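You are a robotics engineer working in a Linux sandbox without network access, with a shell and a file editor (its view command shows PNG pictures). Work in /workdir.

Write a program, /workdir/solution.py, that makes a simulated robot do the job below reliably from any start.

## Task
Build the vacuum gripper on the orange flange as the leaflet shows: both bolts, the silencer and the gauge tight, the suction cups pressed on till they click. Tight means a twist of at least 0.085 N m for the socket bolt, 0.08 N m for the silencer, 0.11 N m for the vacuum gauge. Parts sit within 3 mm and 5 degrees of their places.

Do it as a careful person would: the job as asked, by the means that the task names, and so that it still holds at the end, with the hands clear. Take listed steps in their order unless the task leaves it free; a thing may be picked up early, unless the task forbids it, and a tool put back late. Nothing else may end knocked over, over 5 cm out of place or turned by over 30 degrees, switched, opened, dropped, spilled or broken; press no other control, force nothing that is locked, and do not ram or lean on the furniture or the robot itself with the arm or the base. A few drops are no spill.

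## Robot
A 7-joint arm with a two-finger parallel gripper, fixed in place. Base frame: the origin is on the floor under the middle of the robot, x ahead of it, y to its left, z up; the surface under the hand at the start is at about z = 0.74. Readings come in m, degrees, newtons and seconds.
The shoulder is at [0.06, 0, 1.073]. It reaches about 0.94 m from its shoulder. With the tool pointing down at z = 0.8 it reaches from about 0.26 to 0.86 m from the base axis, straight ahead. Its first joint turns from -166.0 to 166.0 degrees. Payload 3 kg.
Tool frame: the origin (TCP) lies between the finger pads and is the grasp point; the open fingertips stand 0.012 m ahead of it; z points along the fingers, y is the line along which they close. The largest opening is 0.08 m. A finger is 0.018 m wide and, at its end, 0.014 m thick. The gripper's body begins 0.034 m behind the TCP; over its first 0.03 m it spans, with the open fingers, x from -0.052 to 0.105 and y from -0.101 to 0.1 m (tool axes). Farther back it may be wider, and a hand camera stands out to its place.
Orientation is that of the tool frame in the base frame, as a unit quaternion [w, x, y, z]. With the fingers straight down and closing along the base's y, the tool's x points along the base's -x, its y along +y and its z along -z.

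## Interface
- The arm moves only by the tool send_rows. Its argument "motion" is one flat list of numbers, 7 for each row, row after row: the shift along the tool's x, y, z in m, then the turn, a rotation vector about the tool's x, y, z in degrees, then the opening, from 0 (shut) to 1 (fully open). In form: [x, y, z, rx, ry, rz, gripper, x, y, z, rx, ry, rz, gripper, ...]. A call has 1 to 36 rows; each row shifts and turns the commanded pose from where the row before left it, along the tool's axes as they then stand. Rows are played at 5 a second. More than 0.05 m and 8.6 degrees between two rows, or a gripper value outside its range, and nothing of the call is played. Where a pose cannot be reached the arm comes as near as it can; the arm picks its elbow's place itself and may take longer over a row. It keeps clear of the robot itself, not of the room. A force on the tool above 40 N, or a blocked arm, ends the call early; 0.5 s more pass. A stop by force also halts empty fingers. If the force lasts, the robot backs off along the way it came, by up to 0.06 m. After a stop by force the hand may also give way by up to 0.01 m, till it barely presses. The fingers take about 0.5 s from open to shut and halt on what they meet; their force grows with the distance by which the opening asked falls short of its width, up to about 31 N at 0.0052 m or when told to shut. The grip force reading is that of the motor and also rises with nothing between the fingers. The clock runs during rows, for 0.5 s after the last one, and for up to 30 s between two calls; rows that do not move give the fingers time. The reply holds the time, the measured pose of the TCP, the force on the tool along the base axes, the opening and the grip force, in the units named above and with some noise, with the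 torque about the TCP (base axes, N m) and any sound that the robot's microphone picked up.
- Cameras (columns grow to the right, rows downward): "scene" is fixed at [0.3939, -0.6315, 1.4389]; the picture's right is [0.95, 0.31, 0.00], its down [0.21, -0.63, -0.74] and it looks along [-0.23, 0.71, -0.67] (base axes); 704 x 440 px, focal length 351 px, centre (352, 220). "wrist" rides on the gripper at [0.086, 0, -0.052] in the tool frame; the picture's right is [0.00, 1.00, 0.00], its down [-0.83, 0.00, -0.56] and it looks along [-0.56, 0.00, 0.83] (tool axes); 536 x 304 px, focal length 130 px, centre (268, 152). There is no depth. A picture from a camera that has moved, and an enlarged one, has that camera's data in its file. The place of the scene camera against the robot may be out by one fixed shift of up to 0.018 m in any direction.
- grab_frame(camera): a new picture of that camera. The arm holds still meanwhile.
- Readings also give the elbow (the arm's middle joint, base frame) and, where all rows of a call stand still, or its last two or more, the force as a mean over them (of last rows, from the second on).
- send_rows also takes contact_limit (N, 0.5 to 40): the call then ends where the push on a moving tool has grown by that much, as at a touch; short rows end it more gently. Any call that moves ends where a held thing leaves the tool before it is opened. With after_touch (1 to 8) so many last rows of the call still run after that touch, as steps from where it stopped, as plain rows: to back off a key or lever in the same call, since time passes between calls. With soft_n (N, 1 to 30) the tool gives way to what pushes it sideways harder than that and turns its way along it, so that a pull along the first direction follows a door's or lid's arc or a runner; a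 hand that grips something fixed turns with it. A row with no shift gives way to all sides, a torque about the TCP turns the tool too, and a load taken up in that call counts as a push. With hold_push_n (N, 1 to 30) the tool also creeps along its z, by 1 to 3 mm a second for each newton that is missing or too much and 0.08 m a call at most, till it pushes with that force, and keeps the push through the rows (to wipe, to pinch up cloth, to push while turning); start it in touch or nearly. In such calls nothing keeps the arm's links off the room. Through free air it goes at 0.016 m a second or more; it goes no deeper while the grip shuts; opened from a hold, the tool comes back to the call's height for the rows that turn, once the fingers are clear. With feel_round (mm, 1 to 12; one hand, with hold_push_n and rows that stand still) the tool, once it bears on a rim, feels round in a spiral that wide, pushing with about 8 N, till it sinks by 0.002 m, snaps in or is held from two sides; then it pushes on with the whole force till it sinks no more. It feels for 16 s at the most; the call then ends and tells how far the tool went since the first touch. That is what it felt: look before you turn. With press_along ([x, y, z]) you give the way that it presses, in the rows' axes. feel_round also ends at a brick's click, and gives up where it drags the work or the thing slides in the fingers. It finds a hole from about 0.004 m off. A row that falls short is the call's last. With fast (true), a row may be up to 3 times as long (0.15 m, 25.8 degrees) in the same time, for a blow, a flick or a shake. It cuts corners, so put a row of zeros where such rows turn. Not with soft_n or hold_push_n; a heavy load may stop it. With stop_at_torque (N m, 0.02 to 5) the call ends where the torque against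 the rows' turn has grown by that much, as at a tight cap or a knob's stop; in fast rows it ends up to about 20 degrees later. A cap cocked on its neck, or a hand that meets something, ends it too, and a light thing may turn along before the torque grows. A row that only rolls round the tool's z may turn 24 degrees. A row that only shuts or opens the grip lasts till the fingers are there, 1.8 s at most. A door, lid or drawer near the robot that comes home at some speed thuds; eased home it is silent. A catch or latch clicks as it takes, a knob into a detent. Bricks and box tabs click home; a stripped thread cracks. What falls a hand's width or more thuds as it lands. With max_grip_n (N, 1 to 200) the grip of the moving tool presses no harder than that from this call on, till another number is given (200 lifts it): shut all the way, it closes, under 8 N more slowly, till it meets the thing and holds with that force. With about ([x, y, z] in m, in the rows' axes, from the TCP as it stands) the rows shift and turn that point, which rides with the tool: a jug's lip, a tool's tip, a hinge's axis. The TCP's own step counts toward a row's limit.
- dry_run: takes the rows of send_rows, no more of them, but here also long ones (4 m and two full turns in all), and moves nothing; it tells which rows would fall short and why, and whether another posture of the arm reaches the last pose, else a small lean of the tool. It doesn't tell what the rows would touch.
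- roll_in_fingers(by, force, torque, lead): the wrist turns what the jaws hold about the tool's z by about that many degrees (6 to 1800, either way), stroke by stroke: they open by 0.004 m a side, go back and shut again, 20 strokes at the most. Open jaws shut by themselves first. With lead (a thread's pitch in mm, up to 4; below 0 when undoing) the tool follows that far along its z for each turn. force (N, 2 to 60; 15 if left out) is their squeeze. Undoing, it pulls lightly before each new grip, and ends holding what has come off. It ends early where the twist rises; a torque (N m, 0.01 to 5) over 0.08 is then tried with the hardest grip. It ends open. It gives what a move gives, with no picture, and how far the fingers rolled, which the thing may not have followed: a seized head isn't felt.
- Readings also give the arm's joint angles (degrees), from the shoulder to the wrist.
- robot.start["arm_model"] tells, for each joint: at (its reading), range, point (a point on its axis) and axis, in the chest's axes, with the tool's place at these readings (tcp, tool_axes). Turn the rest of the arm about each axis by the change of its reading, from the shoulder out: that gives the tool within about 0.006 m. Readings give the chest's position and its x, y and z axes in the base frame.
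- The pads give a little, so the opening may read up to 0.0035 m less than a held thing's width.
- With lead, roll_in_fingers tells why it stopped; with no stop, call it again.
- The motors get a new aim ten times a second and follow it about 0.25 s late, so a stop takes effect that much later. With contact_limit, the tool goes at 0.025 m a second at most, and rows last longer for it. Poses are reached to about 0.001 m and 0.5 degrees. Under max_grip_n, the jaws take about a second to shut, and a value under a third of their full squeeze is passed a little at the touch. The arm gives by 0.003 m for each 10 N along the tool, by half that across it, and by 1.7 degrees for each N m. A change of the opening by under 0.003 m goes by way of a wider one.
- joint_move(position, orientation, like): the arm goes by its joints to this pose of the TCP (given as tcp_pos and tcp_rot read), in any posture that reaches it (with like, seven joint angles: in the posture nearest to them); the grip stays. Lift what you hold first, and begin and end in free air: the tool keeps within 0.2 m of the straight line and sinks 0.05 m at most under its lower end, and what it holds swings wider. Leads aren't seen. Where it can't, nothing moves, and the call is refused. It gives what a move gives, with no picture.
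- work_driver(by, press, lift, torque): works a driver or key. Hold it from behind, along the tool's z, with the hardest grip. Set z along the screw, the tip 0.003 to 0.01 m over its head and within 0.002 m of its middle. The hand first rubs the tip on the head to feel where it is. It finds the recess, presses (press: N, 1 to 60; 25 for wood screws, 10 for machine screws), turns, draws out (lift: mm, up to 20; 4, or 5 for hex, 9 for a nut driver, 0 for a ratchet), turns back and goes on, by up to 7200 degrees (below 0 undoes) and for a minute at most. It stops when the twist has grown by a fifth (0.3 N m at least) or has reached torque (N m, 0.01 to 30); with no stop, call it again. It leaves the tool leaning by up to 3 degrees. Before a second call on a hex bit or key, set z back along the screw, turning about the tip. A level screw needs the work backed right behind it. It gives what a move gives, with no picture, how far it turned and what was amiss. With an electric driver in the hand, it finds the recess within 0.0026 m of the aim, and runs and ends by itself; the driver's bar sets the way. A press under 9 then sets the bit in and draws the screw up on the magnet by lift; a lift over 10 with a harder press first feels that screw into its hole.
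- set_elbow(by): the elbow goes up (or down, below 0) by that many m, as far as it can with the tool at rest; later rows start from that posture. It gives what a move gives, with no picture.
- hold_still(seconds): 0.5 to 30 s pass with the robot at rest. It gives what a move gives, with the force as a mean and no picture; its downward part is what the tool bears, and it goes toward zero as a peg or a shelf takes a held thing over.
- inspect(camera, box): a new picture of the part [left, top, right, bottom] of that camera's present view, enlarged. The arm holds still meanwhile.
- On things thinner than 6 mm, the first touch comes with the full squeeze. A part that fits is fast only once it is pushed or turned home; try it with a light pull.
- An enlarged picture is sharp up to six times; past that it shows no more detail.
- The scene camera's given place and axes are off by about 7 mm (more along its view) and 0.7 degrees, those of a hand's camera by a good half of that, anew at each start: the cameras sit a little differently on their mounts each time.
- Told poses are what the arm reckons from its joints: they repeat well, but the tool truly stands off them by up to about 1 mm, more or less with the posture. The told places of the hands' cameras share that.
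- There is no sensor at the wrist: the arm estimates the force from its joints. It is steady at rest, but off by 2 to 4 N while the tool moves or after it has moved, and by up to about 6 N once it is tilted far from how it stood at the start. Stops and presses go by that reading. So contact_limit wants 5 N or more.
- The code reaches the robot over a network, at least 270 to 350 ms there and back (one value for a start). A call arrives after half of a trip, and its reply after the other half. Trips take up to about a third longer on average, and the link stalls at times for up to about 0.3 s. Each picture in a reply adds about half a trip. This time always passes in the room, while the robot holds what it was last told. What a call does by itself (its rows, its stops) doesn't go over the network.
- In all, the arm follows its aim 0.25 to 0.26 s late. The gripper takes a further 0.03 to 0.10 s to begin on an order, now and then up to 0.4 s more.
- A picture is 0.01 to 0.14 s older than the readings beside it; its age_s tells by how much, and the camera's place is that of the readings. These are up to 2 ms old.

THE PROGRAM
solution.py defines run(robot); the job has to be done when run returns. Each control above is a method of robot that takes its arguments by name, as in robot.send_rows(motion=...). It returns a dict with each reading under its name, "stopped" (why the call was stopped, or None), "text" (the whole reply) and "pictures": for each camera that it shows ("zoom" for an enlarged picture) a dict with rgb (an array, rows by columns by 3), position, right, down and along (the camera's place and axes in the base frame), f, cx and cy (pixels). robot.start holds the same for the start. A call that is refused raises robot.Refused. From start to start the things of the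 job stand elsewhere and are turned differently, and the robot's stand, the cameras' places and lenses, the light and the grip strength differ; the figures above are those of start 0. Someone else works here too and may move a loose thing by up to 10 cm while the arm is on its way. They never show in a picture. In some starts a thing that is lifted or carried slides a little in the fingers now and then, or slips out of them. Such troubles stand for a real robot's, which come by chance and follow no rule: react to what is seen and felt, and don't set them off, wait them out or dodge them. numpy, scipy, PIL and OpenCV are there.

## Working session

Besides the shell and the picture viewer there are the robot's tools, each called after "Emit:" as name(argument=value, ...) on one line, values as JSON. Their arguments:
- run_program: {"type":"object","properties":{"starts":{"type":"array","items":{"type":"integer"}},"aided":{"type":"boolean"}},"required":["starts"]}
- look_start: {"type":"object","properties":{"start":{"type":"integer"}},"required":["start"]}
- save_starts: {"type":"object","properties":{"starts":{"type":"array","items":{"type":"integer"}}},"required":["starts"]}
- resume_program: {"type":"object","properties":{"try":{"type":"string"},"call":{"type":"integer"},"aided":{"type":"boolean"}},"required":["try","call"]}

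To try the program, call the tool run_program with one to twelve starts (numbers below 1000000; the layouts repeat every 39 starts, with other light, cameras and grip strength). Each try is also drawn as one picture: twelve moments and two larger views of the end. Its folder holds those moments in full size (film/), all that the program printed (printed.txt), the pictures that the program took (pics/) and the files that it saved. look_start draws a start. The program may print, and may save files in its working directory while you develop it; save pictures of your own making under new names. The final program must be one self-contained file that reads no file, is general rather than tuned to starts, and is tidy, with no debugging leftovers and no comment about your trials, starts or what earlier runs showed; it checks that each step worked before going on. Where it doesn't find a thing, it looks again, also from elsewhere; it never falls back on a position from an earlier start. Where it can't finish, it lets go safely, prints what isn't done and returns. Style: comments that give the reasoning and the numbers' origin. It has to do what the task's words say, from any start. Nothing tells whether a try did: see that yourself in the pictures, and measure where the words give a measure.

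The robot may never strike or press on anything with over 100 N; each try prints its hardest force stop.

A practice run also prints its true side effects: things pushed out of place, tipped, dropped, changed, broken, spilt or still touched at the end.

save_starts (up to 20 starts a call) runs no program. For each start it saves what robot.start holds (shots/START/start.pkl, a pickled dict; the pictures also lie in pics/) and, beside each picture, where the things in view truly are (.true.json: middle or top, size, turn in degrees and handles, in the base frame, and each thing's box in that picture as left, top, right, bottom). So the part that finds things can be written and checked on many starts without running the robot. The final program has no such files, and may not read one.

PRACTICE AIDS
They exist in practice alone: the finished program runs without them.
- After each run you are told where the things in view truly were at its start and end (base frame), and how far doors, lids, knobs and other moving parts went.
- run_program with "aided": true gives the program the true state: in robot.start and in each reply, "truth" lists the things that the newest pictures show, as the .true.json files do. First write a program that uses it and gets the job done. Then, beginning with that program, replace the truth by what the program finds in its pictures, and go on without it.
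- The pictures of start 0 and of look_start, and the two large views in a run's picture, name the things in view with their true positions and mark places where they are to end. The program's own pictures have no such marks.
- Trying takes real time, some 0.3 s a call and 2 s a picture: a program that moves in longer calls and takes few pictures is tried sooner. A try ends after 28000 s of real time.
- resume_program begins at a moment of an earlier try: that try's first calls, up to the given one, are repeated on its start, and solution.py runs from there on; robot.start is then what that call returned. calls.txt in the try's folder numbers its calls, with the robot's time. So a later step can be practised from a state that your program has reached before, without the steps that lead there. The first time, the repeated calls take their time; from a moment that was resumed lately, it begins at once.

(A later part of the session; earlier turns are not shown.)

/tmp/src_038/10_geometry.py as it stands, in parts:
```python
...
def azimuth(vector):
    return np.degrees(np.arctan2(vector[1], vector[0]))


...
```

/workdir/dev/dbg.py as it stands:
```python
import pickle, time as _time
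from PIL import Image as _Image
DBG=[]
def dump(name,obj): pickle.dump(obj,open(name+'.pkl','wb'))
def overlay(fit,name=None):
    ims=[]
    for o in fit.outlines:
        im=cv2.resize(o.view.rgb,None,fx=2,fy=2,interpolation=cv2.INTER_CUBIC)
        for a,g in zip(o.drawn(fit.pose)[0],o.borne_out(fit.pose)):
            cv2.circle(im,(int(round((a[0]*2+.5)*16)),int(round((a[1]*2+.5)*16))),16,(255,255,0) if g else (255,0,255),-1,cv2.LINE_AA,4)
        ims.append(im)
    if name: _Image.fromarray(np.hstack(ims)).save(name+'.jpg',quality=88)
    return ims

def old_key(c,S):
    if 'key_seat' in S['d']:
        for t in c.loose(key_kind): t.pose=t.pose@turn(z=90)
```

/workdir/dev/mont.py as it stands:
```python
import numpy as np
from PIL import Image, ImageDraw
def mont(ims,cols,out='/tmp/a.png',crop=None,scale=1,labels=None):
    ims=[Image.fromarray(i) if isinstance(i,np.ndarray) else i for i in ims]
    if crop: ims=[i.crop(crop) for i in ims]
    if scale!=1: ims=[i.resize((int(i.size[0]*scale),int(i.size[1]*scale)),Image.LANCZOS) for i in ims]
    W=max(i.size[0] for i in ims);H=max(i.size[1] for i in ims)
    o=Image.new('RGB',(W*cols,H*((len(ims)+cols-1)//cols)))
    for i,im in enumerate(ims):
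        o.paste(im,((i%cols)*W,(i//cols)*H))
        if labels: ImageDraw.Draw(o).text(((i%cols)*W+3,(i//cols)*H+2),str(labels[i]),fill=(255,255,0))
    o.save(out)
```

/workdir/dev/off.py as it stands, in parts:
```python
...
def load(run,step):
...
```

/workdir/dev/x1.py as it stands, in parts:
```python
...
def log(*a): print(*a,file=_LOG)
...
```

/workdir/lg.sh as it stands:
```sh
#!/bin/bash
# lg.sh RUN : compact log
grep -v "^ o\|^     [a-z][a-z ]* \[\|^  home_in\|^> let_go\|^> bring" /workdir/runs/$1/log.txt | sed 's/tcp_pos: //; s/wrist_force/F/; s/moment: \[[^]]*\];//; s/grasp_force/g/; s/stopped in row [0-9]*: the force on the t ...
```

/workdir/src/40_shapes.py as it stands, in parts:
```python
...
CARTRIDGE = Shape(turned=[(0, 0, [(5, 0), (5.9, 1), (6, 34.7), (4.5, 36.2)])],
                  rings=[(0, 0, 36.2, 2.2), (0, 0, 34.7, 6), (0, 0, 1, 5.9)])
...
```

Emit:
run_program(starts=[35,74,82,57,66,68,60,62,63,65,67,69])

```text
start 35: the program ran to its end; ended at 1873 s after 1005 calls; force stops 0; side effects: none; picture: runs/038_start35/film.png
truly, at the start (base frame, m): adapter disc middle [0.561, 0.431, 0.747], turned 73.0 degrees; gripper plate middle [0.405, 0.552, 0.764], turned 150.0 degrees; ejector cartridge middle [0.833, 0.158, 0.758], turned -51.0 degrees; socket bolt middle [0.708, 0.394, 0.756], turned -82.0 degrees; silencer middle [0.719, 0.186, 0.753], turned -141.0 degrees; vacuum gauge middle [0.546, 0.583, 0.753], turned 46.0 degrees; suction cup middle [0.691, 0.576, 0.753], turned 101.0 degrees; suction cup middle [0.579, 0.3, 0.753], turned 30.0 degrees; suction cup middle [0.712, 0.512, 0.753], turned -136.0 degrees; suction cup middle [0.662, 0.28, 0.753], turned 121.0 degrees
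truly, at the end (base frame, m): gripper plate middle [0.651, 0.46, 0.827], turned -45.0 degrees; socket bolt middle [0.637, 0.473, 0.801], turned -11.0 degrees; silencer middle [0.651, 0.46, 0.837], turned -166.0 degrees; vacuum gauge middle [0.683, 0.428, 0.85], turned 81.0 degrees; suction cup middle [0.582, 0.489, 0.857], turned -73.0 degrees; suction cup middle [0.72, 0.43, 0.857], turned 30.0 degrees; suction cup middle [0.68, 0.39, 0.857], turned -180.0 degrees; suction cup middle [0.621, 0.529, 0.857], turned 106.0 degrees; hex key middle [0.861, 0.329, 0.793], turned -31.0 degrees; gauge stand middle [0.615, 0.601, 0.745], turned -45.0 degrees; drilled block middle [0.817, 0.353, 0.751], turned -26.0 degrees; peg board middle [0.755, 0.279, 0.747], turned -47.0 degrees; leaflet middle [0.819, 0.741, 0.873], turned -59.0 degrees
tightening bolt 1: something on the bench has been moved
tightening bolt 1: the drilled block does not show where it should
The gripper is built.

start 74: the program ran to its end; ended at 1646 s after 771 calls; force stops 0; side effects: none; picture: runs/038_start74/film.png
truly, at the start (base frame, m): adapter disc middle [0.561, 0.431, 0.747], turned 73.0 degrees; gripper plate middle [0.405, 0.552, 0.764], turned 150.0 degrees; ejector cartridge middle [0.833, 0.158, 0.758], turned -51.0 degrees; socket bolt middle [0.617, 0.519, 0.756], turned 179.0 degrees; socket bolt middle [0.708, 0.394, 0.756], turned -82.0 degrees; silencer middle [0.719, 0.186, 0.753], turned -141.0 degrees; vacuum gauge middle [0.546, 0.583, 0.753], turned 46.0 degrees; suction cup middle [0.691, 0.576, 0.753], turned 101.0 degrees; suction cup middle [0.579, 0.3, 0.753], turned 30.0 degrees; suction cup middle [0.712, 0.512, 0.753], turned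 -136.0 degrees; suction cup middle [0.662, 0.28, 0.753], turned 121.0 degrees
truly, at the end (base frame, m): gripper plate middle [0.651, 0.46, 0.827], turned -45.0 degrees; socket bolt middle [0.637, 0.473, 0.801], turned -13.0 degrees; silencer middle [0.651, 0.46, 0.837], turned -151.0 degrees; vacuum gauge middle [0.682, 0.428, 0.85], turned 75.0 degrees; suction cup middle [0.581, 0.49, 0.857], turned -72.0 degrees; suction cup middle [0.72, 0.43, 0.857], turned 29.0 degrees; suction cup middle [0.68, 0.391, 0.857], turned -179.0 degrees; suction cup middle [0.621, 0.529, 0.857], turned 106.0 degrees; hex key middle [0.857, 0.336, 0.793], turned -30.0 degrees; gauge stand middle [0.615, 0.601, 0.745], turned -45.0 degrees; drilled block middle [0.815, 0.358, 0.751], turned -26.0 degrees; peg board middle [0.753, 0.279, 0.747], turned -49.0 degrees; leaflet middle [0.819, 0.741, 0.873], turned -59.0 degrees
The gripper is built.

start 82: the program ran to its end; ended at 1330 s after 634 calls; force stops 0; side effects: none; picture: runs/038_start82/film.png
truly, at the start (base frame, m): adapter disc middle [0.455, 0.428, 0.747], turned 157.0 degrees; gripper plate middle [0.285, 0.752, 0.764], turned 119.0 degrees; ejector cartridge middle [0.462, 0.599, 0.758], turned 83.0 degrees; silencer middle [0.591, 0.506, 0.753], turned 27.0 degrees; vacuum gauge middle [0.386, 0.625, 0.753], turned 18.0 degrees; suction cup middle [0.55, 0.608, 0.753], turned -124.0 degrees; suction cup middle [0.813, 0.327, 0.753], turned -172.0 degrees; suction cup middle [0.617, 0.561, 0.753], turned 128.0 degrees; suction cup middle [0.555, 0.266, 0.753], turned 91.0 degrees; peg board middle [0.612, 0.35, 0.747], turned -45.0 degrees
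truly, at the end (base frame, m): gripper plate middle [0.509, 0.53, 0.827], turned -45.0 degrees; silencer middle [0.509, 0.53, 0.837], turned -32.0 degrees; vacuum gauge middle [0.54, 0.498, 0.85], turned 36.0 degrees; suction cup middle [0.538, 0.461, 0.857], turned 174.0 degrees; suction cup middle [0.48, 0.6, 0.857], turned 40.0 degrees; suction cup middle [0.44, 0.561, 0.857], turned 113.0 degrees; suction cup middle [0.578, 0.5, 0.857], turned 59.0 degrees; hex key middle [0.754, 0.48, 0.793], turned -29.0 degrees; leaflet middle [0.762, 0.694, 0.873], turned -43.0 degrees; gauge stand middle [0.474, 0.672, 0.745], turned -45.0 degrees; drilled block middle [0.711, 0.501, 0.751], turned -23.0 degrees; peg board middle [0.612, 0.35, 0.747], turned -45.0 degrees
The gripper is built.

start 57: the program ran to its end; ended at 1602 s after 746 calls; force stops 0; side effects: none; picture: runs/038_start57/film.png
truly, at the start (base frame, m): adapter disc middle [0.425, 0.477, 0.747], turned 81.0 degrees; gripper plate middle [0.402, 0.73, 0.764], turned 142.0 degrees; ejector cartridge middle [0.82, 0.245, 0.758], turned -146.0 degrees; socket bolt middle [0.745, 0.443, 0.756], turned -167.0 degrees; socket bolt middle [0.838, 0.398, 0.756], turned -114.0 degrees; silencer middle [0.8, 0.454, 0.753], turned 84.0 degrees; vacuum gauge middle [0.468, 0.353, 0.753], turned 143.0 degrees; suction cup middle [0.769, 0.151, 0.753], turned -15.0 degrees; suction cup middle [0.522, 0.324, 0.753], turned -99.0 degrees; suction cup middle [0.655, 0.513, 0.753], turned 50.0 degrees; suction cup middle [0.604, 0.239, 0.753], turned 102.0 degrees; peg board middle [0.682, 0.279, 0.747], turned -45.0 degrees
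truly, at the end (base frame, m): gripper plate middle [0.58, 0.46, 0.827], turned -45.0 degrees; silencer middle [0.58, 0.46, 0.837], turned -92.0 degrees; vacuum gauge middle [0.611, 0.428, 0.85], turned -178.0 degrees; suction cup middle [0.51, 0.49, 0.857], turned 23.0 degrees; suction cup middle [0.649, 0.43, 0.857], turned -150.0 degrees; suction cup middle [0.55, 0.529, 0.857], turned 18.0 degrees; suction cup middle [0.609, 0.39, 0.857], turned 128.0 degrees; hex key middle [0.766, 0.325, 0.793], turned -55.0 degrees; gauge stand middle [0.544, 0.601, 0.745], turned -45.0 degrees; leaflet middle [0.764, 0.725, 0.873], turned -51.0 degrees; drilled block middle [0.738, 0.364, 0.751], turned -52.0 degrees; peg board middle [0.682, 0.278, 0.747], turned -46.0 degrees
the adapter disc: the adapter disc is no longer where it was seen
The gripper is built.

start 66: the program ran to its end; ended at 1312 s after 612 calls; force stops 0; side effects: none; picture: runs/038_start66/film.png
truly, at the start (base frame, m): adapter disc middle [0.261, 0.599, 0.747], turned 27.0 degrees; gripper plate middle [0.3, 0.766, 0.764], turned 85.0 degrees; ejector cartridge middle [0.364, 0.455, 0.758], turned -71.0 degrees; socket bolt middle [0.63, 0.613, 0.756], turned 134.0 degrees; socket bolt middle [0.513, 0.344, 0.756], turned -144.0 degrees; silencer middle [0.378, 0.534, 0.753], turned 10.0 degrees; vacuum gauge middle [0.415, 0.595, 0.753], turned -64.0 degrees; suction cup middle [0.43, 0.491, 0.753], turned -49.0 degrees; suction cup middle [0.586, 0.592, 0.753], turned -156.0 degrees; suction cup middle [0.472, 0.398, 0.753], turned 10.0 degrees; suction cup middle [0.593, 0.275, 0.753], turned 156.0 degrees
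truly, at the end (base frame, m): gripper plate middle [0.509, 0.53, 0.827], turned -45.0 degrees; silencer middle [0.509, 0.53, 0.837], turned -54.0 degrees; vacuum gauge middle [0.541, 0.499, 0.85], turned -93.0 degrees; suction cup middle [0.479, 0.6, 0.857], turned 133.0 degrees; suction cup middle [0.578, 0.501, 0.857], turned 15.0 degrees; suction cup middle [0.538, 0.461, 0.857], turned 14.0 degrees; suction cup middle [0.44, 0.56, 0.857], turned -171.0 degrees; leaflet middle [0.766, 0.686, 0.873], turned -39.0 degrees; gauge stand middle [0.474, 0.672, 0.745], turned -45.0 degrees; hex key middle [0.766, 0.418, 0.793], turned -23.0 degrees; drilled block middle [0.719, 0.437, 0.751], turned -23.0 degrees; peg board middle [0.612, 0.35, 0.747], turned -45.0 degrees
the vacuum gauge: the vacuum gauge is no longer where it was seen
The gripper is built.

start 68: the program ran to its end; ended at 1397 s after 677 calls; force stops 1, the hardest at 40 N; side effects: none; picture: runs/038_start68/film.png
truly, at the start (base frame, m): adapter disc middle [0.488, 0.333, 0.747], turned -130.0 degrees; gripper plate middle [0.378, 0.484, 0.764], turned 78.0 degrees; ejector cartridge middle [0.644, 0.163, 0.758], turned -121.0 degrees; socket bolt middle [0.676, 0.468, 0.756], turned 30.0 degrees; silencer middle [0.714, 0.314, 0.753], turned -14.0 degrees; vacuum gauge middle [0.708, 0.416, 0.753], turned 56.0 degrees; suction cup middle [0.517, 0.538, 0.753], turned 134.0 degrees; suction cup middle [0.635, 0.453, 0.753], turned -123.0 degrees; suction cup middle [0.765, 0.217, 0.753], turned -163.0 degrees; suction cup middle [0.564, 0.195, 0.753], turned 70.0 degrees
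truly, at the end (base frame, m): gripper plate middle [0.615, 0.354, 0.827], turned -45.0 degrees; silencer middle [0.615, 0.354, 0.837], turned 65.0 degrees; vacuum gauge middle [0.647, 0.322, 0.85], turned -26.0 degrees; suction cup middle [0.585, 0.423, 0.857], turned 129.0 degrees; suction cup middle [0.685, 0.325, 0.857], turned -151.0 degrees; suction cup middle [0.546, 0.383, 0.857], turned -174.0 degrees; suction cup middle [0.646, 0.285, 0.857], turned 79.0 degrees; leaflet middle [0.88, 0.506, 0.873], turned -45.0 degrees; gauge stand middle [0.58, 0.495, 0.745], turned -45.0 degrees; hex key middle [0.864, 0.234, 0.793], turned -39.0 degrees; drilled block middle [0.831, 0.268, 0.751], turned -44.0 degrees; peg board middle [0.718, 0.173, 0.747], turned -45.0 degrees
The gripper is built.

start 60: the program ran to its end; ended at 1223 s after 534 calls; force stops 0; side effects: none; picture: runs/038_start60/film.png
truly, at the start (base frame, m): adapter disc middle [0.566, 0.121, 0.747], turned -128.0 degrees; gripper plate middle [0.731, 0.291, 0.764], turned -64.0 degrees; silencer middle [0.592, -0.008, 0.753], turned 116.0 degrees; vacuum gauge middle [0.551, 0.294, 0.753], turned 113.0 degrees; suction cup middle [0.666, 0.143, 0.753], turned -43.0 degrees; suction cup middle [0.563, -0.175, 0.753], turned -125.0 degrees; suction cup middle [0.514, -0.011, 0.753], turned 94.0 degrees; suction cup middle [0.557, -0.261, 0.753], turned -6.0 degrees
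truly, at the end (base frame, m): gripper plate middle [0.685, 0.015, 0.827], turned -90.0 degrees; socket bolt middle [0.685, -0.004, 0.801], turned 47.0 degrees; socket bolt middle [0.685, 0.034, 0.801], turned 158.0 degrees; silencer middle [0.685, 0.015, 0.837], turned 142.0 degrees; vacuum gauge middle [0.685, -0.03, 0.85], turned 116.0 degrees; suction cup middle [0.713, 0.084, 0.857], turned -136.0 degrees; suction cup middle [0.713, -0.056, 0.857], turned -151.0 degrees; suction cup middle [0.657, -0.055, 0.857], turned 95.0 degrees; suction cup middle [0.657, 0.085, 0.857], turned 39.0 degrees; gauge stand middle [0.76, 0.14, 0.745], turned -90.0 degrees; drilled block middle [0.742, -0.179, 0.751], turned -86.0 degrees; hex key middle [0.744, -0.229, 0.793], turned -86.0 degrees; peg board middle [0.63, -0.185, 0.747], turned -90.0 degrees; leaflet middle [0.992, 0.051, 0.873], turned -89.0 degrees
The gripper is built.

start 62: the program ran to its end; ended at 1121 s after 518 calls; force stops 0; side effects: none; picture: runs/038_start62/film.png
truly, at the start (base frame, m): adapter disc middle [0.329, 0.422, 0.747], turned 28.0 degrees; gripper plate middle [0.344, 0.614, 0.764], turned -121.0 degrees; silencer middle [0.636, 0.153, 0.753], turned -82.0 degrees; vacuum gauge middle [0.481, 0.306, 0.753], turned -132.0 degrees; suction cup middle [0.824, 0.196, 0.753], turned 18.0 degrees; suction cup middle [0.607, 0.519, 0.753], turned -108.0 degrees; suction cup middle [0.665, 0.456, 0.753], turned -55.0 degrees; suction cup middle [0.528, 0.273, 0.753], turned 79.0 degrees
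truly, at the end (base frame, m): gripper plate middle [0.509, 0.46, 0.827], turned -45.0 degrees; socket bolt middle [0.523, 0.446, 0.801], turned -10.0 degrees; socket bolt middle [0.496, 0.473, 0.801], turned 33.0 degrees; silencer middle [0.509, 0.46, 0.837], turned -46.0 degrees; vacuum gauge middle [0.541, 0.428, 0.85], turned -98.0 degrees; suction cup middle [0.44, 0.489, 0.857], turned 48.0 degrees; suction cup middle [0.479, 0.529, 0.857], turned 153.0 degrees; suction cup middle [0.579, 0.43, 0.857], turned -82.0 degrees; suction cup middle [0.539, 0.391, 0.857], turned 83.0 degrees; gauge stand middle [0.474, 0.601, 0.745], turned -45.0 degrees; hex key middle [0.692, 0.291, 0.793], turned -63.0 degrees; peg board middle [0.612, 0.279, 0.747], turned -45.0 degrees; drilled block middle [0.672, 0.335, 0.751], turned -63.0 degrees; leaflet middle [0.668, 0.746, 0.873], turned -42.0 degrees
The gripper is built.

start 63: the program ran to its end; ended at 1237 s after 521 calls; force stops 0; side effects: none; picture: runs/038_start63/film.png
truly, at the start (base frame, m): adapter disc middle [0.388, 0.314, 0.747], turned -176.0 degrees; gripper plate middle [0.396, 0.477, 0.764], turned -43.0 degrees; ejector cartridge middle [0.653, 0.313, 0.758], turned -173.0 degrees; socket bolt middle [0.415, 0.621, 0.756], turned 88.0 degrees; socket bolt middle [0.677, 0.237, 0.756], turned 64.0 degrees; silencer middle [0.298, 0.423, 0.753], turned -138.0 degrees; vacuum gauge middle [0.57, 0.526, 0.753], turned 130.0 degrees; suction cup middle [0.563, 0.123, 0.753], turned -8.0 degrees; suction cup middle [0.477, 0.251, 0.753], turned -34.0 degrees; suction cup middle [0.498, 0.342, 0.761], turned -50.0 degrees; suction cup middle [0.513, 0.203, 0.753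], turned -40.0 degrees
truly, at the end (base frame, m): gripper plate middle [0.509, 0.389, 0.827], turned -45.0 degrees; socket bolt middle [0.496, 0.402, 0.801], turned -80.0 degrees; socket bolt middle [0.522, 0.376, 0.801], turned 90.0 degrees; silencer middle [0.509, 0.389, 0.837], turned -154.0 degrees; vacuum gauge middle [0.541, 0.357, 0.85], turned 154.0 degrees; suction cup middle [0.44, 0.419, 0.857], turned 33.0 degrees; suction cup middle [0.579, 0.359, 0.857], turned -65.0 degrees; suction cup middle [0.48, 0.458, 0.857], turned -98.0 degrees; suction cup middle [0.539, 0.32, 0.857], turned -24.0 degrees; gauge stand middle [0.474, 0.53, 0.745], turned -45.0 degrees; leaflet middle [0.69, 0.636, 0.873], turned -38.0 degrees; peg board middle [0.612, 0.209, 0.747], turned -45.0 degrees; drilled block middle [0.728, 0.315, 0.751], turned -43.0 degrees; hex key middle [0.765, 0.281, 0.793], turned -43.0 degrees
The gripper is built.

start 65: the program ran to its end; ended at 1303 s after 510 calls; force stops 0; side effects: none; picture: runs/038_start65/film.png
truly, at the start (base frame, m): adapter disc middle [0.43, 0.408, 0.747], turned -153.0 degrees; gripper plate middle [0.363, 0.603, 0.764], turned -118.0 degrees; ejector cartridge middle [0.719, 0.343, 0.758], turned -98.0 degrees; socket bolt middle [0.739, 0.425, 0.756], turned 115.0 degrees; silencer middle [0.663, 0.528, 0.753], turned -172.0 degrees; vacuum gauge middle [0.473, 0.485, 0.753], turned -157.0 degrees; suction cup middle [0.772, 0.263, 0.753], turned -124.0 degrees; suction cup middle [0.673, 0.149, 0.753], turned 169.0 degrees; suction cup middle [0.5, 0.353, 0.753], turned 45.0 degrees; suction cup middle [0.561, 0.286, 0.753], turned 128.0 degrees
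truly, at the end (base frame, m): gripper plate middle [0.545, 0.495, 0.827], turned -45.0 degrees; socket bolt middle [0.558, 0.482, 0.801], turned 178.0 degrees; socket bolt middle [0.531, 0.509, 0.801], turned -6.0 degrees; silencer middle [0.545, 0.495, 0.837], turned 46.0 degrees; vacuum gauge middle [0.576, 0.463, 0.85], turned -1.0 degrees; suction cup middle [0.515, 0.564, 0.857], turned -90.0 degrees; suction cup middle [0.475, 0.524, 0.857], turned -149.0 degrees; suction cup middle [0.614, 0.465, 0.857], turned 6.0 degrees; suction cup middle [0.574, 0.426, 0.857], turned 133.0 degrees; gauge stand middle [0.509, 0.636, 0.745], turned -45.0 degrees; hex key middle [0.682, 0.375, 0.793], turned -54.0 degrees; drilled block middle [0.655, 0.415, 0.751], turned -54.0 degrees; peg board middle [0.647, 0.315, 0.747], turned -45.0 degrees; leaflet middle [0.758, 0.723, 0.873], turned -27.0 degrees
The gripper is built.

start 67: the program ran to its end; ended at 1343 s after 558 calls; force stops 0; side effects: none; picture: runs/038_start67/film.png
truly, at the start (base frame, m): adapter disc middle [0.611, 0.561, 0.747], turned 169.0 degrees; gripper plate middle [0.361, 0.699, 0.764], turned -133.0 degrees; ejector cartridge middle [0.493, 0.582, 0.758], turned -1.0 degrees; silencer middle [0.378, 0.493, 0.753], turned 127.0 degrees; vacuum gauge middle [0.688, 0.509, 0.753], turned 96.0 degrees; suction cup middle [0.551, 0.43, 0.761], turned -87.0 degrees; suction cup middle [0.514, 0.372, 0.753], turned -8.0 degrees; suction cup middle [0.434, 0.393, 0.753], turned -50.0 degrees; suction cup middle [0.824, 0.277, 0.753], turned 20.0 degrees
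truly, at the end (base frame, m): gripper plate middle [0.545, 0.495, 0.827], turned -45.0 degrees; socket bolt middle [0.531, 0.508, 0.801], turned 59.0 degrees; socket bolt middle [0.558, 0.482, 0.801], turned 125.0 degrees; silencer middle [0.545, 0.495, 0.837], turned 140.0 degrees; vacuum gauge middle [0.577, 0.463, 0.85], turned -14.0 degrees; suction cup middle [0.476, 0.525, 0.857], turned -124.0 degrees; suction cup middle [0.614, 0.465, 0.857], turned -47.0 degrees; suction cup middle [0.574, 0.426, 0.857], turned -52.0 degrees; suction cup middle [0.515, 0.564, 0.857], turned -160.0 degrees; gauge stand middle [0.509, 0.636, 0.745], turned -45.0 degrees; leaflet middle [0.654, 0.749, 0.873], turned -45.0 degrees; peg board middle [0.647, 0.315, 0.747], turned -45.0 degrees; drilled block middle [0.728, 0.354, 0.751], turned -35.0 degrees
the adapter disc: the adapter disc is not where it was seen
The gripper is built.

start 69: the program ran to its end; ended at 1240 s after 551 calls; force stops 0; side effects: none; picture: runs/038_start69/film.png
truly, at the start (base frame, m): adapter disc middle [0.343, 0.508, 0.747], turned -86.0 degrees; gripper plate middle [0.238, 0.652, 0.764], turned -33.0 degrees; ejector cartridge middle [0.551, 0.59, 0.758], turned -117.0 degrees; silencer middle [0.587, 0.2, 0.753], turned -12.0 degrees; vacuum gauge middle [0.393, 0.458, 0.753], turned -138.0 degrees; suction cup middle [0.679, 0.344, 0.753], turned 131.0 degrees; suction cup middle [0.644, 0.5, 0.753], turned 5.0 degrees; suction cup middle [0.477, 0.505, 0.761], turned -147.0 degrees; suction cup middle [0.723, 0.496, 0.753], turned -124.0 degrees; peg board middle [0.541, 0.35, 0.747], turned -45.0 degrees; hex key middle [0.643, 0.398, 0.793],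 turned -34.0 degrees; drilled block middle [0.602, 0.425, 0.751], turned -34.0 degrees; gauge stand middle [0.403, 0.672, 0.745], turned -45.0 degrees
truly, at the end (base frame, m): gripper plate middle [0.438, 0.531, 0.827], turned -45.0 degrees; socket bolt middle [0.425, 0.544, 0.801], turned 7.0 degrees; silencer middle [0.438, 0.531, 0.837], turned 25.0 degrees; vacuum gauge middle [0.47, 0.499, 0.85], turned -72.0 degrees; suction cup middle [0.369, 0.561, 0.857], turned -152.0 degrees; suction cup middle [0.508, 0.501, 0.857], turned -15.0 degrees; suction cup middle [0.468, 0.461, 0.857], turned 152.0 degrees; suction cup middle [0.409, 0.6, 0.857], turned 79.0 degrees; gauge stand middle [0.403, 0.672, 0.745], turned -45.0 degrees; leaflet middle [0.606, 0.779, 0.873], turned -56.0 degrees; hex key middle [0.643, 0.397, 0.793], turned -34.0 degrees; drilled block middle [0.602, 0.425, 0.751], turned -34.0 degrees; peg board middle [0.541, 0.35, 0.747], turned -45.0 degrees
The gripper is built.
```

```bash
cd /workdir; cat > /tmp/q.py <<'EOF'
exec(open('/workdir/dev/off.py').read())
for r in (35,74,82,57,66,68):
    o=[]
    for n in (2,7,16,17):
        S=pickle.load(open(f'/workdir/runs/038_start{r}/state{n:02d}.pkl','rb'))
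        b=[t for t in S['things'] if 'block' in t[0]][0][1]
        o.append(f"{b[:2,3].round()} {azimuth(b[:,0]):.0f}")
    print(r,*o)
EOF
python3 /tmp/q.py; for r in 35 74 82 57 66 68; do echo $r $(grep "^> slide" runs/038_start$r/log.txt | sed 's/t=.*call=[0-9]*//'); done; grep -n -B14 -A12 "STOP:.*40\|STOP:.*above" runs/038_start68/log.txt | cut -c1-220 | head -60; ./lg.sh 038_start35 200| grep -v "^     \[\|contact_limit" | grep -A50 "==== 6" | tail -38
```

```text
35 [815. 359.] -29 [746. 333.] -65 [746. 333.] -65 [817. 353.] -26
74 [815. 358.] -29 [755. 345.] -59 [755. 345.] -59 [815. 358.] -26
82 [714. 506.] -28 [676. 484.] -42 [676. 484.] -42 [711. 501.] -23
57 [740. 366.] -53 [716. 344.] -72 [716. 344.] -72 [738. 365.] -52
66 [719. 440.] -24 [690. 429.] -37 [690. 428.] -38 [718. 438.] -23
68 [827. 267.] -38 [770. 260.] -66 [770. 261.] -66 [830. 268.] -44
35 > slide peg board [-37. -15. 0.] > slide peg board [-37. -15. 0.] > slide hex key [-78. -33. 0.] > slide hex key [-23. -10. 0.] > slide hex key [92. 46. 0.] > slide hex key [95. 45. 0.] > slide peg board [73. 32. 0.]
74 > slide peg board [-37. -15. 0.] > slide peg board [-37. -15. 0.] > slide hex key [-78. -33. 0.] > slide hex key [78. 33. 0.] > slide peg board [74. 33. 0.]
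82 > slide hex key [-45. -31. 0.] > slide hex key [46. 32. 0.] > slide hex key [46. 32. 0.]
57 > slide hex key [-23. -10. 0.] > slide peg board [-26. -31. 0.] > slide hex key [-16. -19. 0.] > slide hex key [38. 29. 0.] > slide peg board [25. 31. 0.]
66 > slide hex key [-34. -20. 0.] > slide hex key [35. 22. 0.]
68 > slide hex key [-53. -15. 0.] > slide hex key [-24. -7. 0.] > slide hex key [78. 21. 0.]
!! TROUBLE something on the bench has been moved ['work_along', 'move_away', 'pick', 'close_on']
> recover  t=483 call=301
> survey t=488
> make_room hex key t=506 call=324
> draw_nearer hex key drilled block hex key t=506 call=324
> pick silencer t=506 call=324 [637. 242. 754.] tilt 0 yaw -107 lean 0 depth 6
> put_down  t=530 call=334
> make_room hex key t=542 call=339
> draw_nearer hex key drilled block hex key t=542 call=339
> slide peg board t=542 call=339 [-37. -15.   0.]
> pick peg board t=542 call=339 [717. 263. 748.] tilt 0 yaw 250 lean 0 depth 8 ROUGH
> survey t=563
> make_room hex key t=579 call=370
> draw_nearer hex key drilled block hex key t=579 call=370
> slide hex key t=579 call=370 [-78. -33.   0.]
> pick hex key t=579 call=370 [859. 334. 793.] tilt 1 yaw 241 lean -30 depth 0 ROUGH
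> survey t=614
> make_room hex key t=630 call=405
> draw_nearer hex key drilled block hex key t=630 call=405
> slide hex key t=630 call=405 [-23. -10.   0.]
> pick hex key t=630 call=405 [783. 306. 793.] tilt 4 yaw -29 lean 0 depth 0 ROUGH
> survey t=664
> pick hex key t=683 call=443 [766. 290. 793.] tilt 2 yaw 241 lean 0 depth 0
> pick hex key t=700 call=446 [766. 288. 793.] tilt 4 yaw 241 lean 0 depth 0
!! TROUBLE the drilled block does not show where it should ['take_key', 'return_key', 'insert', 'bring']
> recover  t=716 call=460
> survey t=721
> pick hex key t=811 call=533 [768. 288. 793.] tilt 0 yaw 240 lean 0 depth 0
> pick hex key t=813 call=536 [762. 286. 793.] tilt 3 yaw 240 lean 0 depth 0
> pick hex key t=875 call=588 [766. 287. 793.] tilt 2 yaw 239 lean 0 depth 0
  t=969.8 work_driver {'by': 3600, 'press': 10, 'lift': 5, 'torque': 0.25} 
  t=1026.6 work_driver {'by': 3600, 'press': 10, 'lift': 5, 'torque': 0.25} STOP:the twist has grown
  t=1051.0 work_driver {'by': 3600, 'press': 10, 'lift': 5, 'torque': 0.25} STOP:the twist has grown
==== 7 tightening bolt 2 t=1054 call=628 [  14.   50.   35.   71.  -29.   66. -160.]
  t=1138.2 work_driver {'by': 3600, 'press': 10, 'lift': 5, 'torque': 0.25} 
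  t=1197.4 work_driver {'by': 3600, 'press': 10, 'lift': 5, 'torque': 0.25} STOP:the twist has grown
  t=1222.9 work_driver {'by': 3600, 'press': 10, 'lift': 5, 'torque': 0.25} STOP:the twist has grown
==== 8 putting the key back t=1226 call=658 [  18.   49.   33.   73.  -28.   65. -143.]
```

```bash
cd /workdir; grep -n "STOP" runs/038_start68/log.txt | grep -v "changed by as much\|twist" | cut -c1-200; n=$(grep -n "STOP" runs/038_start68/log.txt | grep -v "changed by as much\|twist" | head -1 | cut -d: -f1); sed -n "$((n-12)),$((n+12))p" runs/038_start68/log.txt | cut -c1-260; echo; sed -n '/pick hex key t=683/,/t=969/p' runs/038_start35/log.txt | grep -v "^     [a-z][a-z ]* \[.*tilt 0 1" | cut -c1-160
```

```text
283:  t=861.4 send_rows {'hold_push_n': 14, 'feel_round': 3, 'press_along': [0.0012903587197240832, -0.00152842490212279, 0.9999979994438455]} STOP:stopped in row 5: it sank and bears again, or is hel
461:  t=1343.4 send_rows {'contact_limit': 28} STOP:stopped in row 7: the force on the tool passed its limit at 
 o124 check_grip CARTRIDGE 0.98 [0.03 0.7  0.1  0.22 0.07 0.  ]
  t=841.7 send_rows {'contact_limit': 14} STOP:stopped in row 6: the force on the tool changed by as much a
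     tcp_pos: [0.6153, 0.3533, 0.865]; wrist_force: [-0.5, -1.3, 1.9]; moment: [0.1, 0.31, -0.08]; width: 0.0108; grasp_force: 35.9
> bring gripper plate t=843 call=382
 o125 check_grip CARTRIDGE 0.93 [0.01 0.69 0.09 0.25 0.21 0.  ]
 o126 bring PLATE 0.87 [ 0.25  0.01  0.05  0.    0.   -0.03]
 o127 check_grip CARTRIDGE 0.97 [0.02 0.71 0.08 0.24 0.07 0.  ]
 o128 bring PLATE 0.84 [-0.18 -0.1   0.02  0.    0.   -0.02]
  home_in [0.45 0.06 0.23] 7.4s
 o129 check_grip CARTRIDGE 0.98 [0.03 0.7  0.08 0.22 0.26 0.  ]
  t=857.6 send_rows {'contact_limit': 14} STOP:stopped in row 6: the force on the tool changed by as much a
     tcp_pos: [0.6159, 0.3534, 0.8654]; wrist_force: [-0.9, -1.4, 2.8]; moment: [0.0, 0.05, 0.02]; width: 0.0108; grasp_force: 36.3
  t=861.4 send_rows {'hold_push_n': 14, 'feel_round': 3, 'press_along': [0.0012903587197240832, -0.00152842490212279, 0.9999979994438455]} STOP:stopped in row 5: it sank and bears again, or is held from t
     tcp_pos: [0.6153, 0.3532, 0.8471]; wrist_force: [-0.7, 0.2, 1.2]; mean force: [-1.86, -1.7, 8.25]; moment: [-0.03, -0.07, 0.13]; width: 0.0108; grasp_force: 35.9; the tool went since the first touch: [-0.0006, -0.0002, -0.0184]
> let_go  t=861 call=396
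 o130 height_over PLATE 0.84 [ 0.11 -0.03 -0.05  0.    0.   -0.  ]
 o131 height_over CARTRIDGE 0.97 [ 0.09  0.07 -0.08 -0.16  0.1   0.  ]
 o132 height_over CARTRIDGE 0.97 [ 0.09  0.07 -0.03 -0.16  0.09  0.  ]
  height ejector cartridge 7.12 want 7.0
==== 10 the silencer t=865 call=400 [ 16.  31.  18. 102. -12.  49. -40.]
> pick silencer t=865 call=400 [289. 496. 754.] tilt 0 yaw -75 lean 0 depth 6
 o133 fit_resting SILENCER 0.88 [-0.26 -0.43 -0.07  0.    0.    0.  ]
 o134 fit_resting SILENCER 0.89 [ 0.08 -0.1  -0.07  0.    0.    0.  ]
 o135 fit_resting SILENCER 0.92 [ 0.05 -0.15  0.38  0.    0.    0.  ]
  home_in [ 0.23  0.03 -0.11] 5.3s

> pick hex key t=683 call=443 [766. 290. 793.] tilt 2 yaw 241 lean 0 depth 0
 o126 fit_resting KEY 0.72 [ 0.03 -0.82  0.04 -0.51 -0.02  0.15]
 o127 fit_resting KEY 0.73 [ 0.02 -0.57  0.03 -0.66  0.01  0.15]
 o128 fit_resting KEY 0.75 [ 0.14 -0.6   0.23 -0.14 -0.65  0.39]
> pick hex key t=700 call=446 [766. 288. 793.] tilt 4 yaw 241 lean 0 depth 0
 o129 fit_resting KEY 0.74 [-0.22 -0.25 -0.08 -0.31  0.45  0.09]
 o130 fit_resting KEY 0.74 [-0.21 -0.25 -0.07 -0.31  0.46  0.09]
 o131 fit_resting KEY 0.72 [ 0.16  0.06  0.1   0.54 -0.28  0.34]
 o132 fit_resting KEY 0.69 [ 0.29  0.41 -0.44  0.39 -0.22  0.1 ]
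  home_in [-0.44 -0.13 -0.35] 2.6s
 o133 fit_resting KEY 0.66 [ 0.36  1.05 -0.65  1.03 -0.31 -0.1 ]
 o134 check_grip KEY 0.88 [-0.09  0.34  0.03  0.17 -1.5  -0.18]
 o135 check_grip KEY 0.85 [-0.1   0.32  0.01  0.02 -1.28 -0.1 ]
> bring drilled block t=712 call=457
 o136 check_grip KEY 0.81 [-0.12  0.18 -0.09  0.   -1.11  0.34]
 o137 check_grip KEY 0.88 [ 0.6   0.05 -0.2   0.07 -0.73 -0.22]
 o138 bring BLOCK 0.33 [-0.29 -0.48  0.04  0.    0.   -0.43]
!! TROUBLE the drilled block does not show where it should ['take_key', 'return_key', 'insert', 'bring']
> recover  t=716 call=460
 o139 check_grip KEY 0.81 [-0.13  0.27 -0.13  0.26 -1.    0.04]
 o140 check_grip KEY 0.97 [-0.17 -0.09  0.1  -0.09  0.06  0.55]
> survey t=721
     suction cup [274. 650. 753.] tilt 0 0.96
     vacuum gauge [546. 583. 754.] tilt 0 0.75
     hex key [766. 289. 792.] tilt 3 0.00
 o142 check_grip KEY 1.00 [-0.07 -0.03  0.09 -0.21  0.14  0.15]
> bring drilled block t=769 call=514
 o143 check_grip KEY 0.96 [-0.06 -0.04  0.14 -0.26  0.19  0.29]
 o144 bring BLOCK 1.00 [ 0.05  0.1   0.12  0.    0.   -0.07]
 o145 check_grip KEY 0.99 [-0.    0.02  0.11 -0.16  0.   -0.04]
 o146 bring BLOCK 1.00 [ 0.01 -0.12  0.01  0.    0.   -0.  ]
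  home_in [-0.36 -0.12 -0.62] 12.0s
 o147 check_grip KEY 0.97 [ 0.03 -0.    0.09 -0.08  0.11 -0.04]
  t=807.7 send_rows {'contact_limit': 7} 
     tcp_pos: [0.7674, 0.2863, 0.8317]; wrist_force: [0.9, 0.8, 1.7]; moment: [-0.16, 0.03, 0.25]; width: 0.0175; grasp_force: 36.5
> let_go  t=808 call=531
> pick hex key t=811 call=533 [768. 288. 793.] tilt 0 yaw 240 lean 0 depth 0
 o148 fit_resting KEY 0.04 [ 0.22 -0.09  0.01  0.09  0.41  0.01]
 o149 fit_resting KEY 0.76 [ 1.04 -1.    1.09 -0.02 -1.31  0.11]
 o150 fit_resting KEY 0.86 [-0.22 -0.85  0.7  -0.49  0.13  0.25]
> pick hex key t=813 call=536 [762. 286. 793.] tilt 3 yaw 240 lean 0 depth 0
 o151 fit_resting KEY 0.87 [-0.53 -0.72  0.35 -0.48  0.24  0.05]
 o152 fit_resting KEY 0.88 [-0.28 -0.76  0.38 -0.48  0.35  0.06]
 o153 fit_resting KEY 0.88 [-0.26 -0.4   0.46  0.09  0.22  0.32]
 o154 fit_resting KEY 0.77 [ 0.26  0.4  -0.37  0.17 -0.2  -0.02]
  home_in [-0.46 -0.6  -0.28] 7.1s
 o155 fit_resting KEY 0.75 [ 0.44  0.57 -0.4   0.27 -0.47  0.14]
 o156 check_grip KEY 0.82 [-0.13  0.14  0.35  1.11 -1.42  0.17]
 o157 check_grip KEY 0.84 [-0.13  0.13  0.39  1.05 -1.64  0.18]
> bring drilled block t=830 call=551
 o158 check_grip KEY 0.86 [-0.17  0.16  0.2   0.9  -0.89  0.06]
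 o159 bring BLOCK 1.00 [-0.07  0.09 -0.2   0.    0.   -0.47]
 o160 check_grip KEY 0.90 [-0.14  0.23  0.18  0.81 -1.06 -0.25]
 o161 bring BLOCK 1.00 [-0.02  0.12  0.12  0.    0.   -0.01]
  home_in [-0.52  0.68 -0.11] 12.1s
 o162 check_grip KEY 0.85 [-0.04  0.24  0.07  0.78  0.03 -0.26]
  home_in [ 0.25  0.01 -0.8 ] 3.5s
 o163 check_grip KEY 0.94 [-0.09  0.28  0.02  0.57 -0.57 -0.37]
  home_in [-0.19 -0.15  0.56] 8.2s
 o164 check_grip KEY 0.81 [-0.07  0.27  0.28  0.38  0.55 -0.29]
 o165 check_grip KEY 0.74 [-0.33  0.08  0.27  0.08 -0.2  -0.05]
  home_in [ 0.26 -0.16  0.89] 1.3s
 o166 check_grip KEY 0.90 [-0.13  0.3   0.15  0.44 -1.16 -0.43]
  t=871.5 send_rows {'contact_limit': 7} 
     tcp_pos: [0.7659, 0.2874, 0.8325]; wrist_force: [0.2, 1.8, 3.0]; moment: [-0.18, 0.08, 0.21]; width: 0.0175; grasp_force: 36.1
> let_go  t=872 call=586
> pick hex key t=875 call=588 [766. 287. 793.] tilt 2 yaw 239 lean 0 depth 0
 o167 fit_resting KEY 0.90 [ 0.8   0.01  0.14  0.18 -0.37 -0.14]
 o168 fit_resting KEY 0.90 [ 0.19  0.05  0.11  0.24 -0.45 -0.15]
 o169 fit_resting KEY 0.90 [-0.05  0.04  0.09  0.36 -0.01  0.57]
 o170 fit_resting KEY 0.89 [ 0.17  0.36 -0.34  0.32 -0.14  0.07]
  home_in [ 0.18 -0.27 -0.62] 4.9s
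 o171 fit_resting KEY 0.85 [ 0.3   0.49 -0.33  0.43 -0.24 -0.07]
 o172 check_grip KEY 0.98 [-0.1   0.31  0.09 -0.35 -0.4  -0.28]
 o173 check_grip KEY 0.96 [-0.08  0.31  0.12 -0.39 -0.35 -0.3 ]
> bring gripper plate t=888 call=601
 o174 check_grip KEY 0.90 [-0.14  0.23  0.15 -0.38 -0.54 -0.12]
 o175 bring PLATE 0.82 [-0.08 -0.3   0.12  0.    0.    0.  ]
 o176 check_grip KEY 0.91 [-0.16  0.24  0.11 -0.47 -0.4  -0.09]
 o177 bring PLATE 0.83 [ 0.07  0.   -0.07  0.    0.   -0.02]
  home_in [-0.5  -0.06 -0.08] 8.1s
 o178 check_grip KEY 0.96 [-0.14  0.24  0.11 -0.39 -0.31 -0.03]
  t=969.8 work_driver {'by': 3600, 'press': 10, 'lift': 5, 'torque': 0.25} 
```

```bash
cd /workdir; sed -n '445,475p' runs/038_start68/log.txt | cut -c1-330; grep -h -A1 "contact_limit': 28" runs/038_*/log.txt | grep -o "wrist_force: \[[^]]*\]" | awk -F, '{print $3}' | tr -d ']' | sort -n | tr '\n' ' '
```

```text
> pick suction cup t=1314 call=618 [404. 404. 753.] tilt 0 yaw -90 lean 0 depth -2
 o220 fit_resting CUP 0.91 [-0.41 -0.28 -0.05  0.    0.    0.  ]
 o221 fit_resting CUP 0.92 [-0.08  0.05 -0.04  0.    0.    0.  ]
 o222 fit_resting CUP 0.91 [-0.07 -0.07  0.13  0.    0.    0.  ]
  home_in [ 0.36 -0.17  0.51] 2.6s
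 o223 fit_resting CUP 0.93 [ 0.01 -0.23  0.35  0.    0.    0.  ]
 o224 check_grip CUP 0.68 [ 0.09  0.58 -0.28  0.06 -1.9   0.  ]
 o225 check_grip CUP 0.73 [ 0.68  0.14 -0.46  0.28  0.71  0.  ]
> bring gripper plate t=1328 call=628
 o226 check_grip CUP 0.66 [-0.01  0.72 -0.39  0.53 -1.13  0.  ]
 o227 check_grip CUP 0.91 [ 1.46 -0.09 -1.04 -0.18  0.52  0.  ]
 o228 bring PLATE 0.80 [ 0.37  0.08 -0.09  0.    0.   -0.01]
 o229 check_grip CUP 0.91 [ 0.08  0.   -0.06 -0.03  0.03  0.  ]
 o230 bring PLATE 0.77 [-0.1   0.02  0.17  0.    0.   -0.  ]
  home_in [ 0.23  0.07 -0.41] 4.9s
 o231 check_grip CUP 0.92 [ 0.07  0.   -0.05 -0.05  0.02  0.  ]
  t=1343.4 send_rows {'contact_limit': 28} STOP:stopped in row 7: the force on the tool passed its limit at 
     tcp_pos: [0.5456, 0.383, 0.8665]; wrist_force: [-0.7, -1.8, 1.7]; moment: [0.04, 0.05, 0.06]; width: 0.0283; grasp_force: 35.8; heard: snap; stops so far: 1, the hardest at 40 N
> let_go  t=1343 call=639
  t=1344.8 send_rows {} 
     tcp_pos: [0.5462, 0.3838, 0.8665]; wrist_force: [0.7, -0.7, 1.6]; mean force: [0.05, -1.42, 1.77]; moment: [-0.09, 0.21, 0.03]; width: 0.0382; grasp_force: 0.0; stops so far: 1, the hardest at 40 N
  t=1347.2 send_rows {} 
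     tcp_pos: [0.546, 0.3841, 0.9264]; wrist_force: [0.8, 0.2, -0.8]; moment: [-0.01, 0.14, -0.12]; width: 0.0382; grasp_force: 0.0; stops so far: 1, the hardest at 40 N
 o232 height_over PLATE 0.80 [ 0.02 -0.04 -0.01  0.    0.   -0.02]
 o233 height_over CUP 0.94 [-0.14  0.17 -0.29 -0.12 -0.05  0.  ]
 o234 height_over CUP 0.94 [-0.13  0.17 -0.52 -0.12 -0.05  0.  ]
  height suction cup 40.21 want 40.3
==== 16 putting the block back t=1347 call=643 [ 18.  24.  22. 110. -12.  49. -39.]
> slide hex key t=1347 call=643 [78. 21.  0.]
> pick hex key t=1347 call=643 [789. 214. 792.] tilt 0 yaw 231 lean -20 depth 0 ROUGH
  t=1352.0 send_rows {} 
 1.7  7.0  7.4  8.4  8.4  8.9  9.2  10.4  10.5  10.5  11.1  11.2  11.2  11.2  11.3  12.0  12.0  12.1  12.1  12.1  12.1  12.3  12.4  12.7  12.8  12.9  13.2  13.2  13.3  13.3  13.4  13.4  13.6  13.8  14.1  14.2  14.2  14.3  14.4  14.5  14.5  14.6  14.7  14.8  15.3  15.5  15.7  18.0 
```

```bash
cd /workdir; cat > dev/stat.py <<'EOF'
import glob,re,sys,os,collections
for pre in sys.argv[1:]:
    tot=collections.Counter(); 
    for d in sorted(glob.glob(f'/workdir/runs/{pre}_*')):
        L=open(d+'/log.txt').read(); o=[]
        for seg in L.split('==== ')[1:]:
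            n=int(seg.split()[0])
            if n in(2,3,4,5,9,10,11,12,13,14,15):
                b=seg.count('> bring '); o.append(str(b)+'f'*seg.count('feel_round')); tot[n,'n']+=1; tot[n,'x']+=b>1
            if n in(6,7): o.append('k%d'%seg.count('work_driver')+'!'*seg.count('no recess'))
        y=re.findall(r'check_grip CARTRIDGE \S+ \[ *\S+ +(\S+)',L)
        print(os.path.basename(d)[4:],' '.join(o),'y',y[1] if len(y)>1 else '', 'T',L.count('!! TROUBLE'))
    print(pre,{n:f"{tot[n,'x']}/{tot[n,'n']}" for n in(2,3,4,5,9,10,11,12,13,14,15)})
EOF
python3 dev/stat.py 034 038
```

```text
start35 1 2 1 1 k0 y  T 7
start40 1 1 1 1 k4 k4 1 1 1 1 1 1 1 y 0.1 T 0
start43 1 1 1 1 k4 k3 1 1 1 1 1 1 1 y -0.08 T 0
start45 1 1 1 1 k3 k4 1 1 1 1 1 1 1 y 0.09 T 0
start46 1 1 1 1 k4 k4 1 1 1 1 1 1 1 y 0.28 T 0
start47 1 2 1 1 k3 k6!!!! 1 2 1 1 1 1 1 y -0.2 T 0
start49 1 1 1 1 k4 k4 1 1 1 1 1 1 1 y 0.11 T 0
start50 1 1 1 1 k3 k4 1 1 1 1 1 1 1 y -0.17 T 0
start51 1 1 1 1 k4 k4 1 1 1 1 1 1 1 y 0.01 T 0
start52 1 1 1 1 k4 k5!! 1 1 1 1 1 1 1 y 0.07 T 0
start54 1 1 1 1 k3 k4 1 1 1 1 1 1 1 y -0.16 T 0
start64 1 1 1 1 k3 k3 1 1 1 1 1 1 1 y 0.05 T 0
034 {2: '0/12', 3: '2/12', 4: '0/12', 5: '0/12', 9: '0/11', 10: '1/11', 11: '0/11', 12: '0/11', 13: '0/11', 14: '0/11', 15: '0/11'}
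start35 1 2 1 1 k3 k3 1 1 1 1 1 1 1 y 0.27 T 2
start57 1 1 1 1 k4 k4 1 1 1 1 1 1 1 y 0.15 T 1
start60 1 1 1 1 k5!! k5 1 1 1 1 1 1 1 y 0.04 T 0
start62 1 2 1 1 k4 k4 1 1 1 1 1 1 1 y 0.1 T 0
start63 1 1 1 1 k4 k4!! 1 1 1 1 1 1 1 y 0.34 T 1
start65 1 1 1 1 k4 k5!! 1 1 1 1 1 1 1 y -0.21 T 0
start66 1 1 1 1 k3 k4 1 1 1 1 1 1 1 y 0.01 T 1
start67 1 2f 1 1 k3 k6 1 1 1 1 1 1 1 y 0.21 T 1
start68 2f 1 1 1 k3 k4 2f 2 1 1 1 1 1 y 0.66 T 0
start69 1 1 1 1 k4 k3 2 2f 1 1 1 1 1 y 0.01 T 0
start74 1 1 1 1 k3 k3 1 1 1 1 1 1 1 y -0.19 T 0
start82 1 1 1 1 k4 k3 1 1 1 1 1 1 1 y -0.31 T 0
038 {2: '1/12', 3: '3/12', 4: '0/12', 5: '0/12', 9: '2/12', 10: '2/12', 11: '0/12', 12: '0/12', 13: '0/12', 14: '0/12', 15: '0/12'}
```

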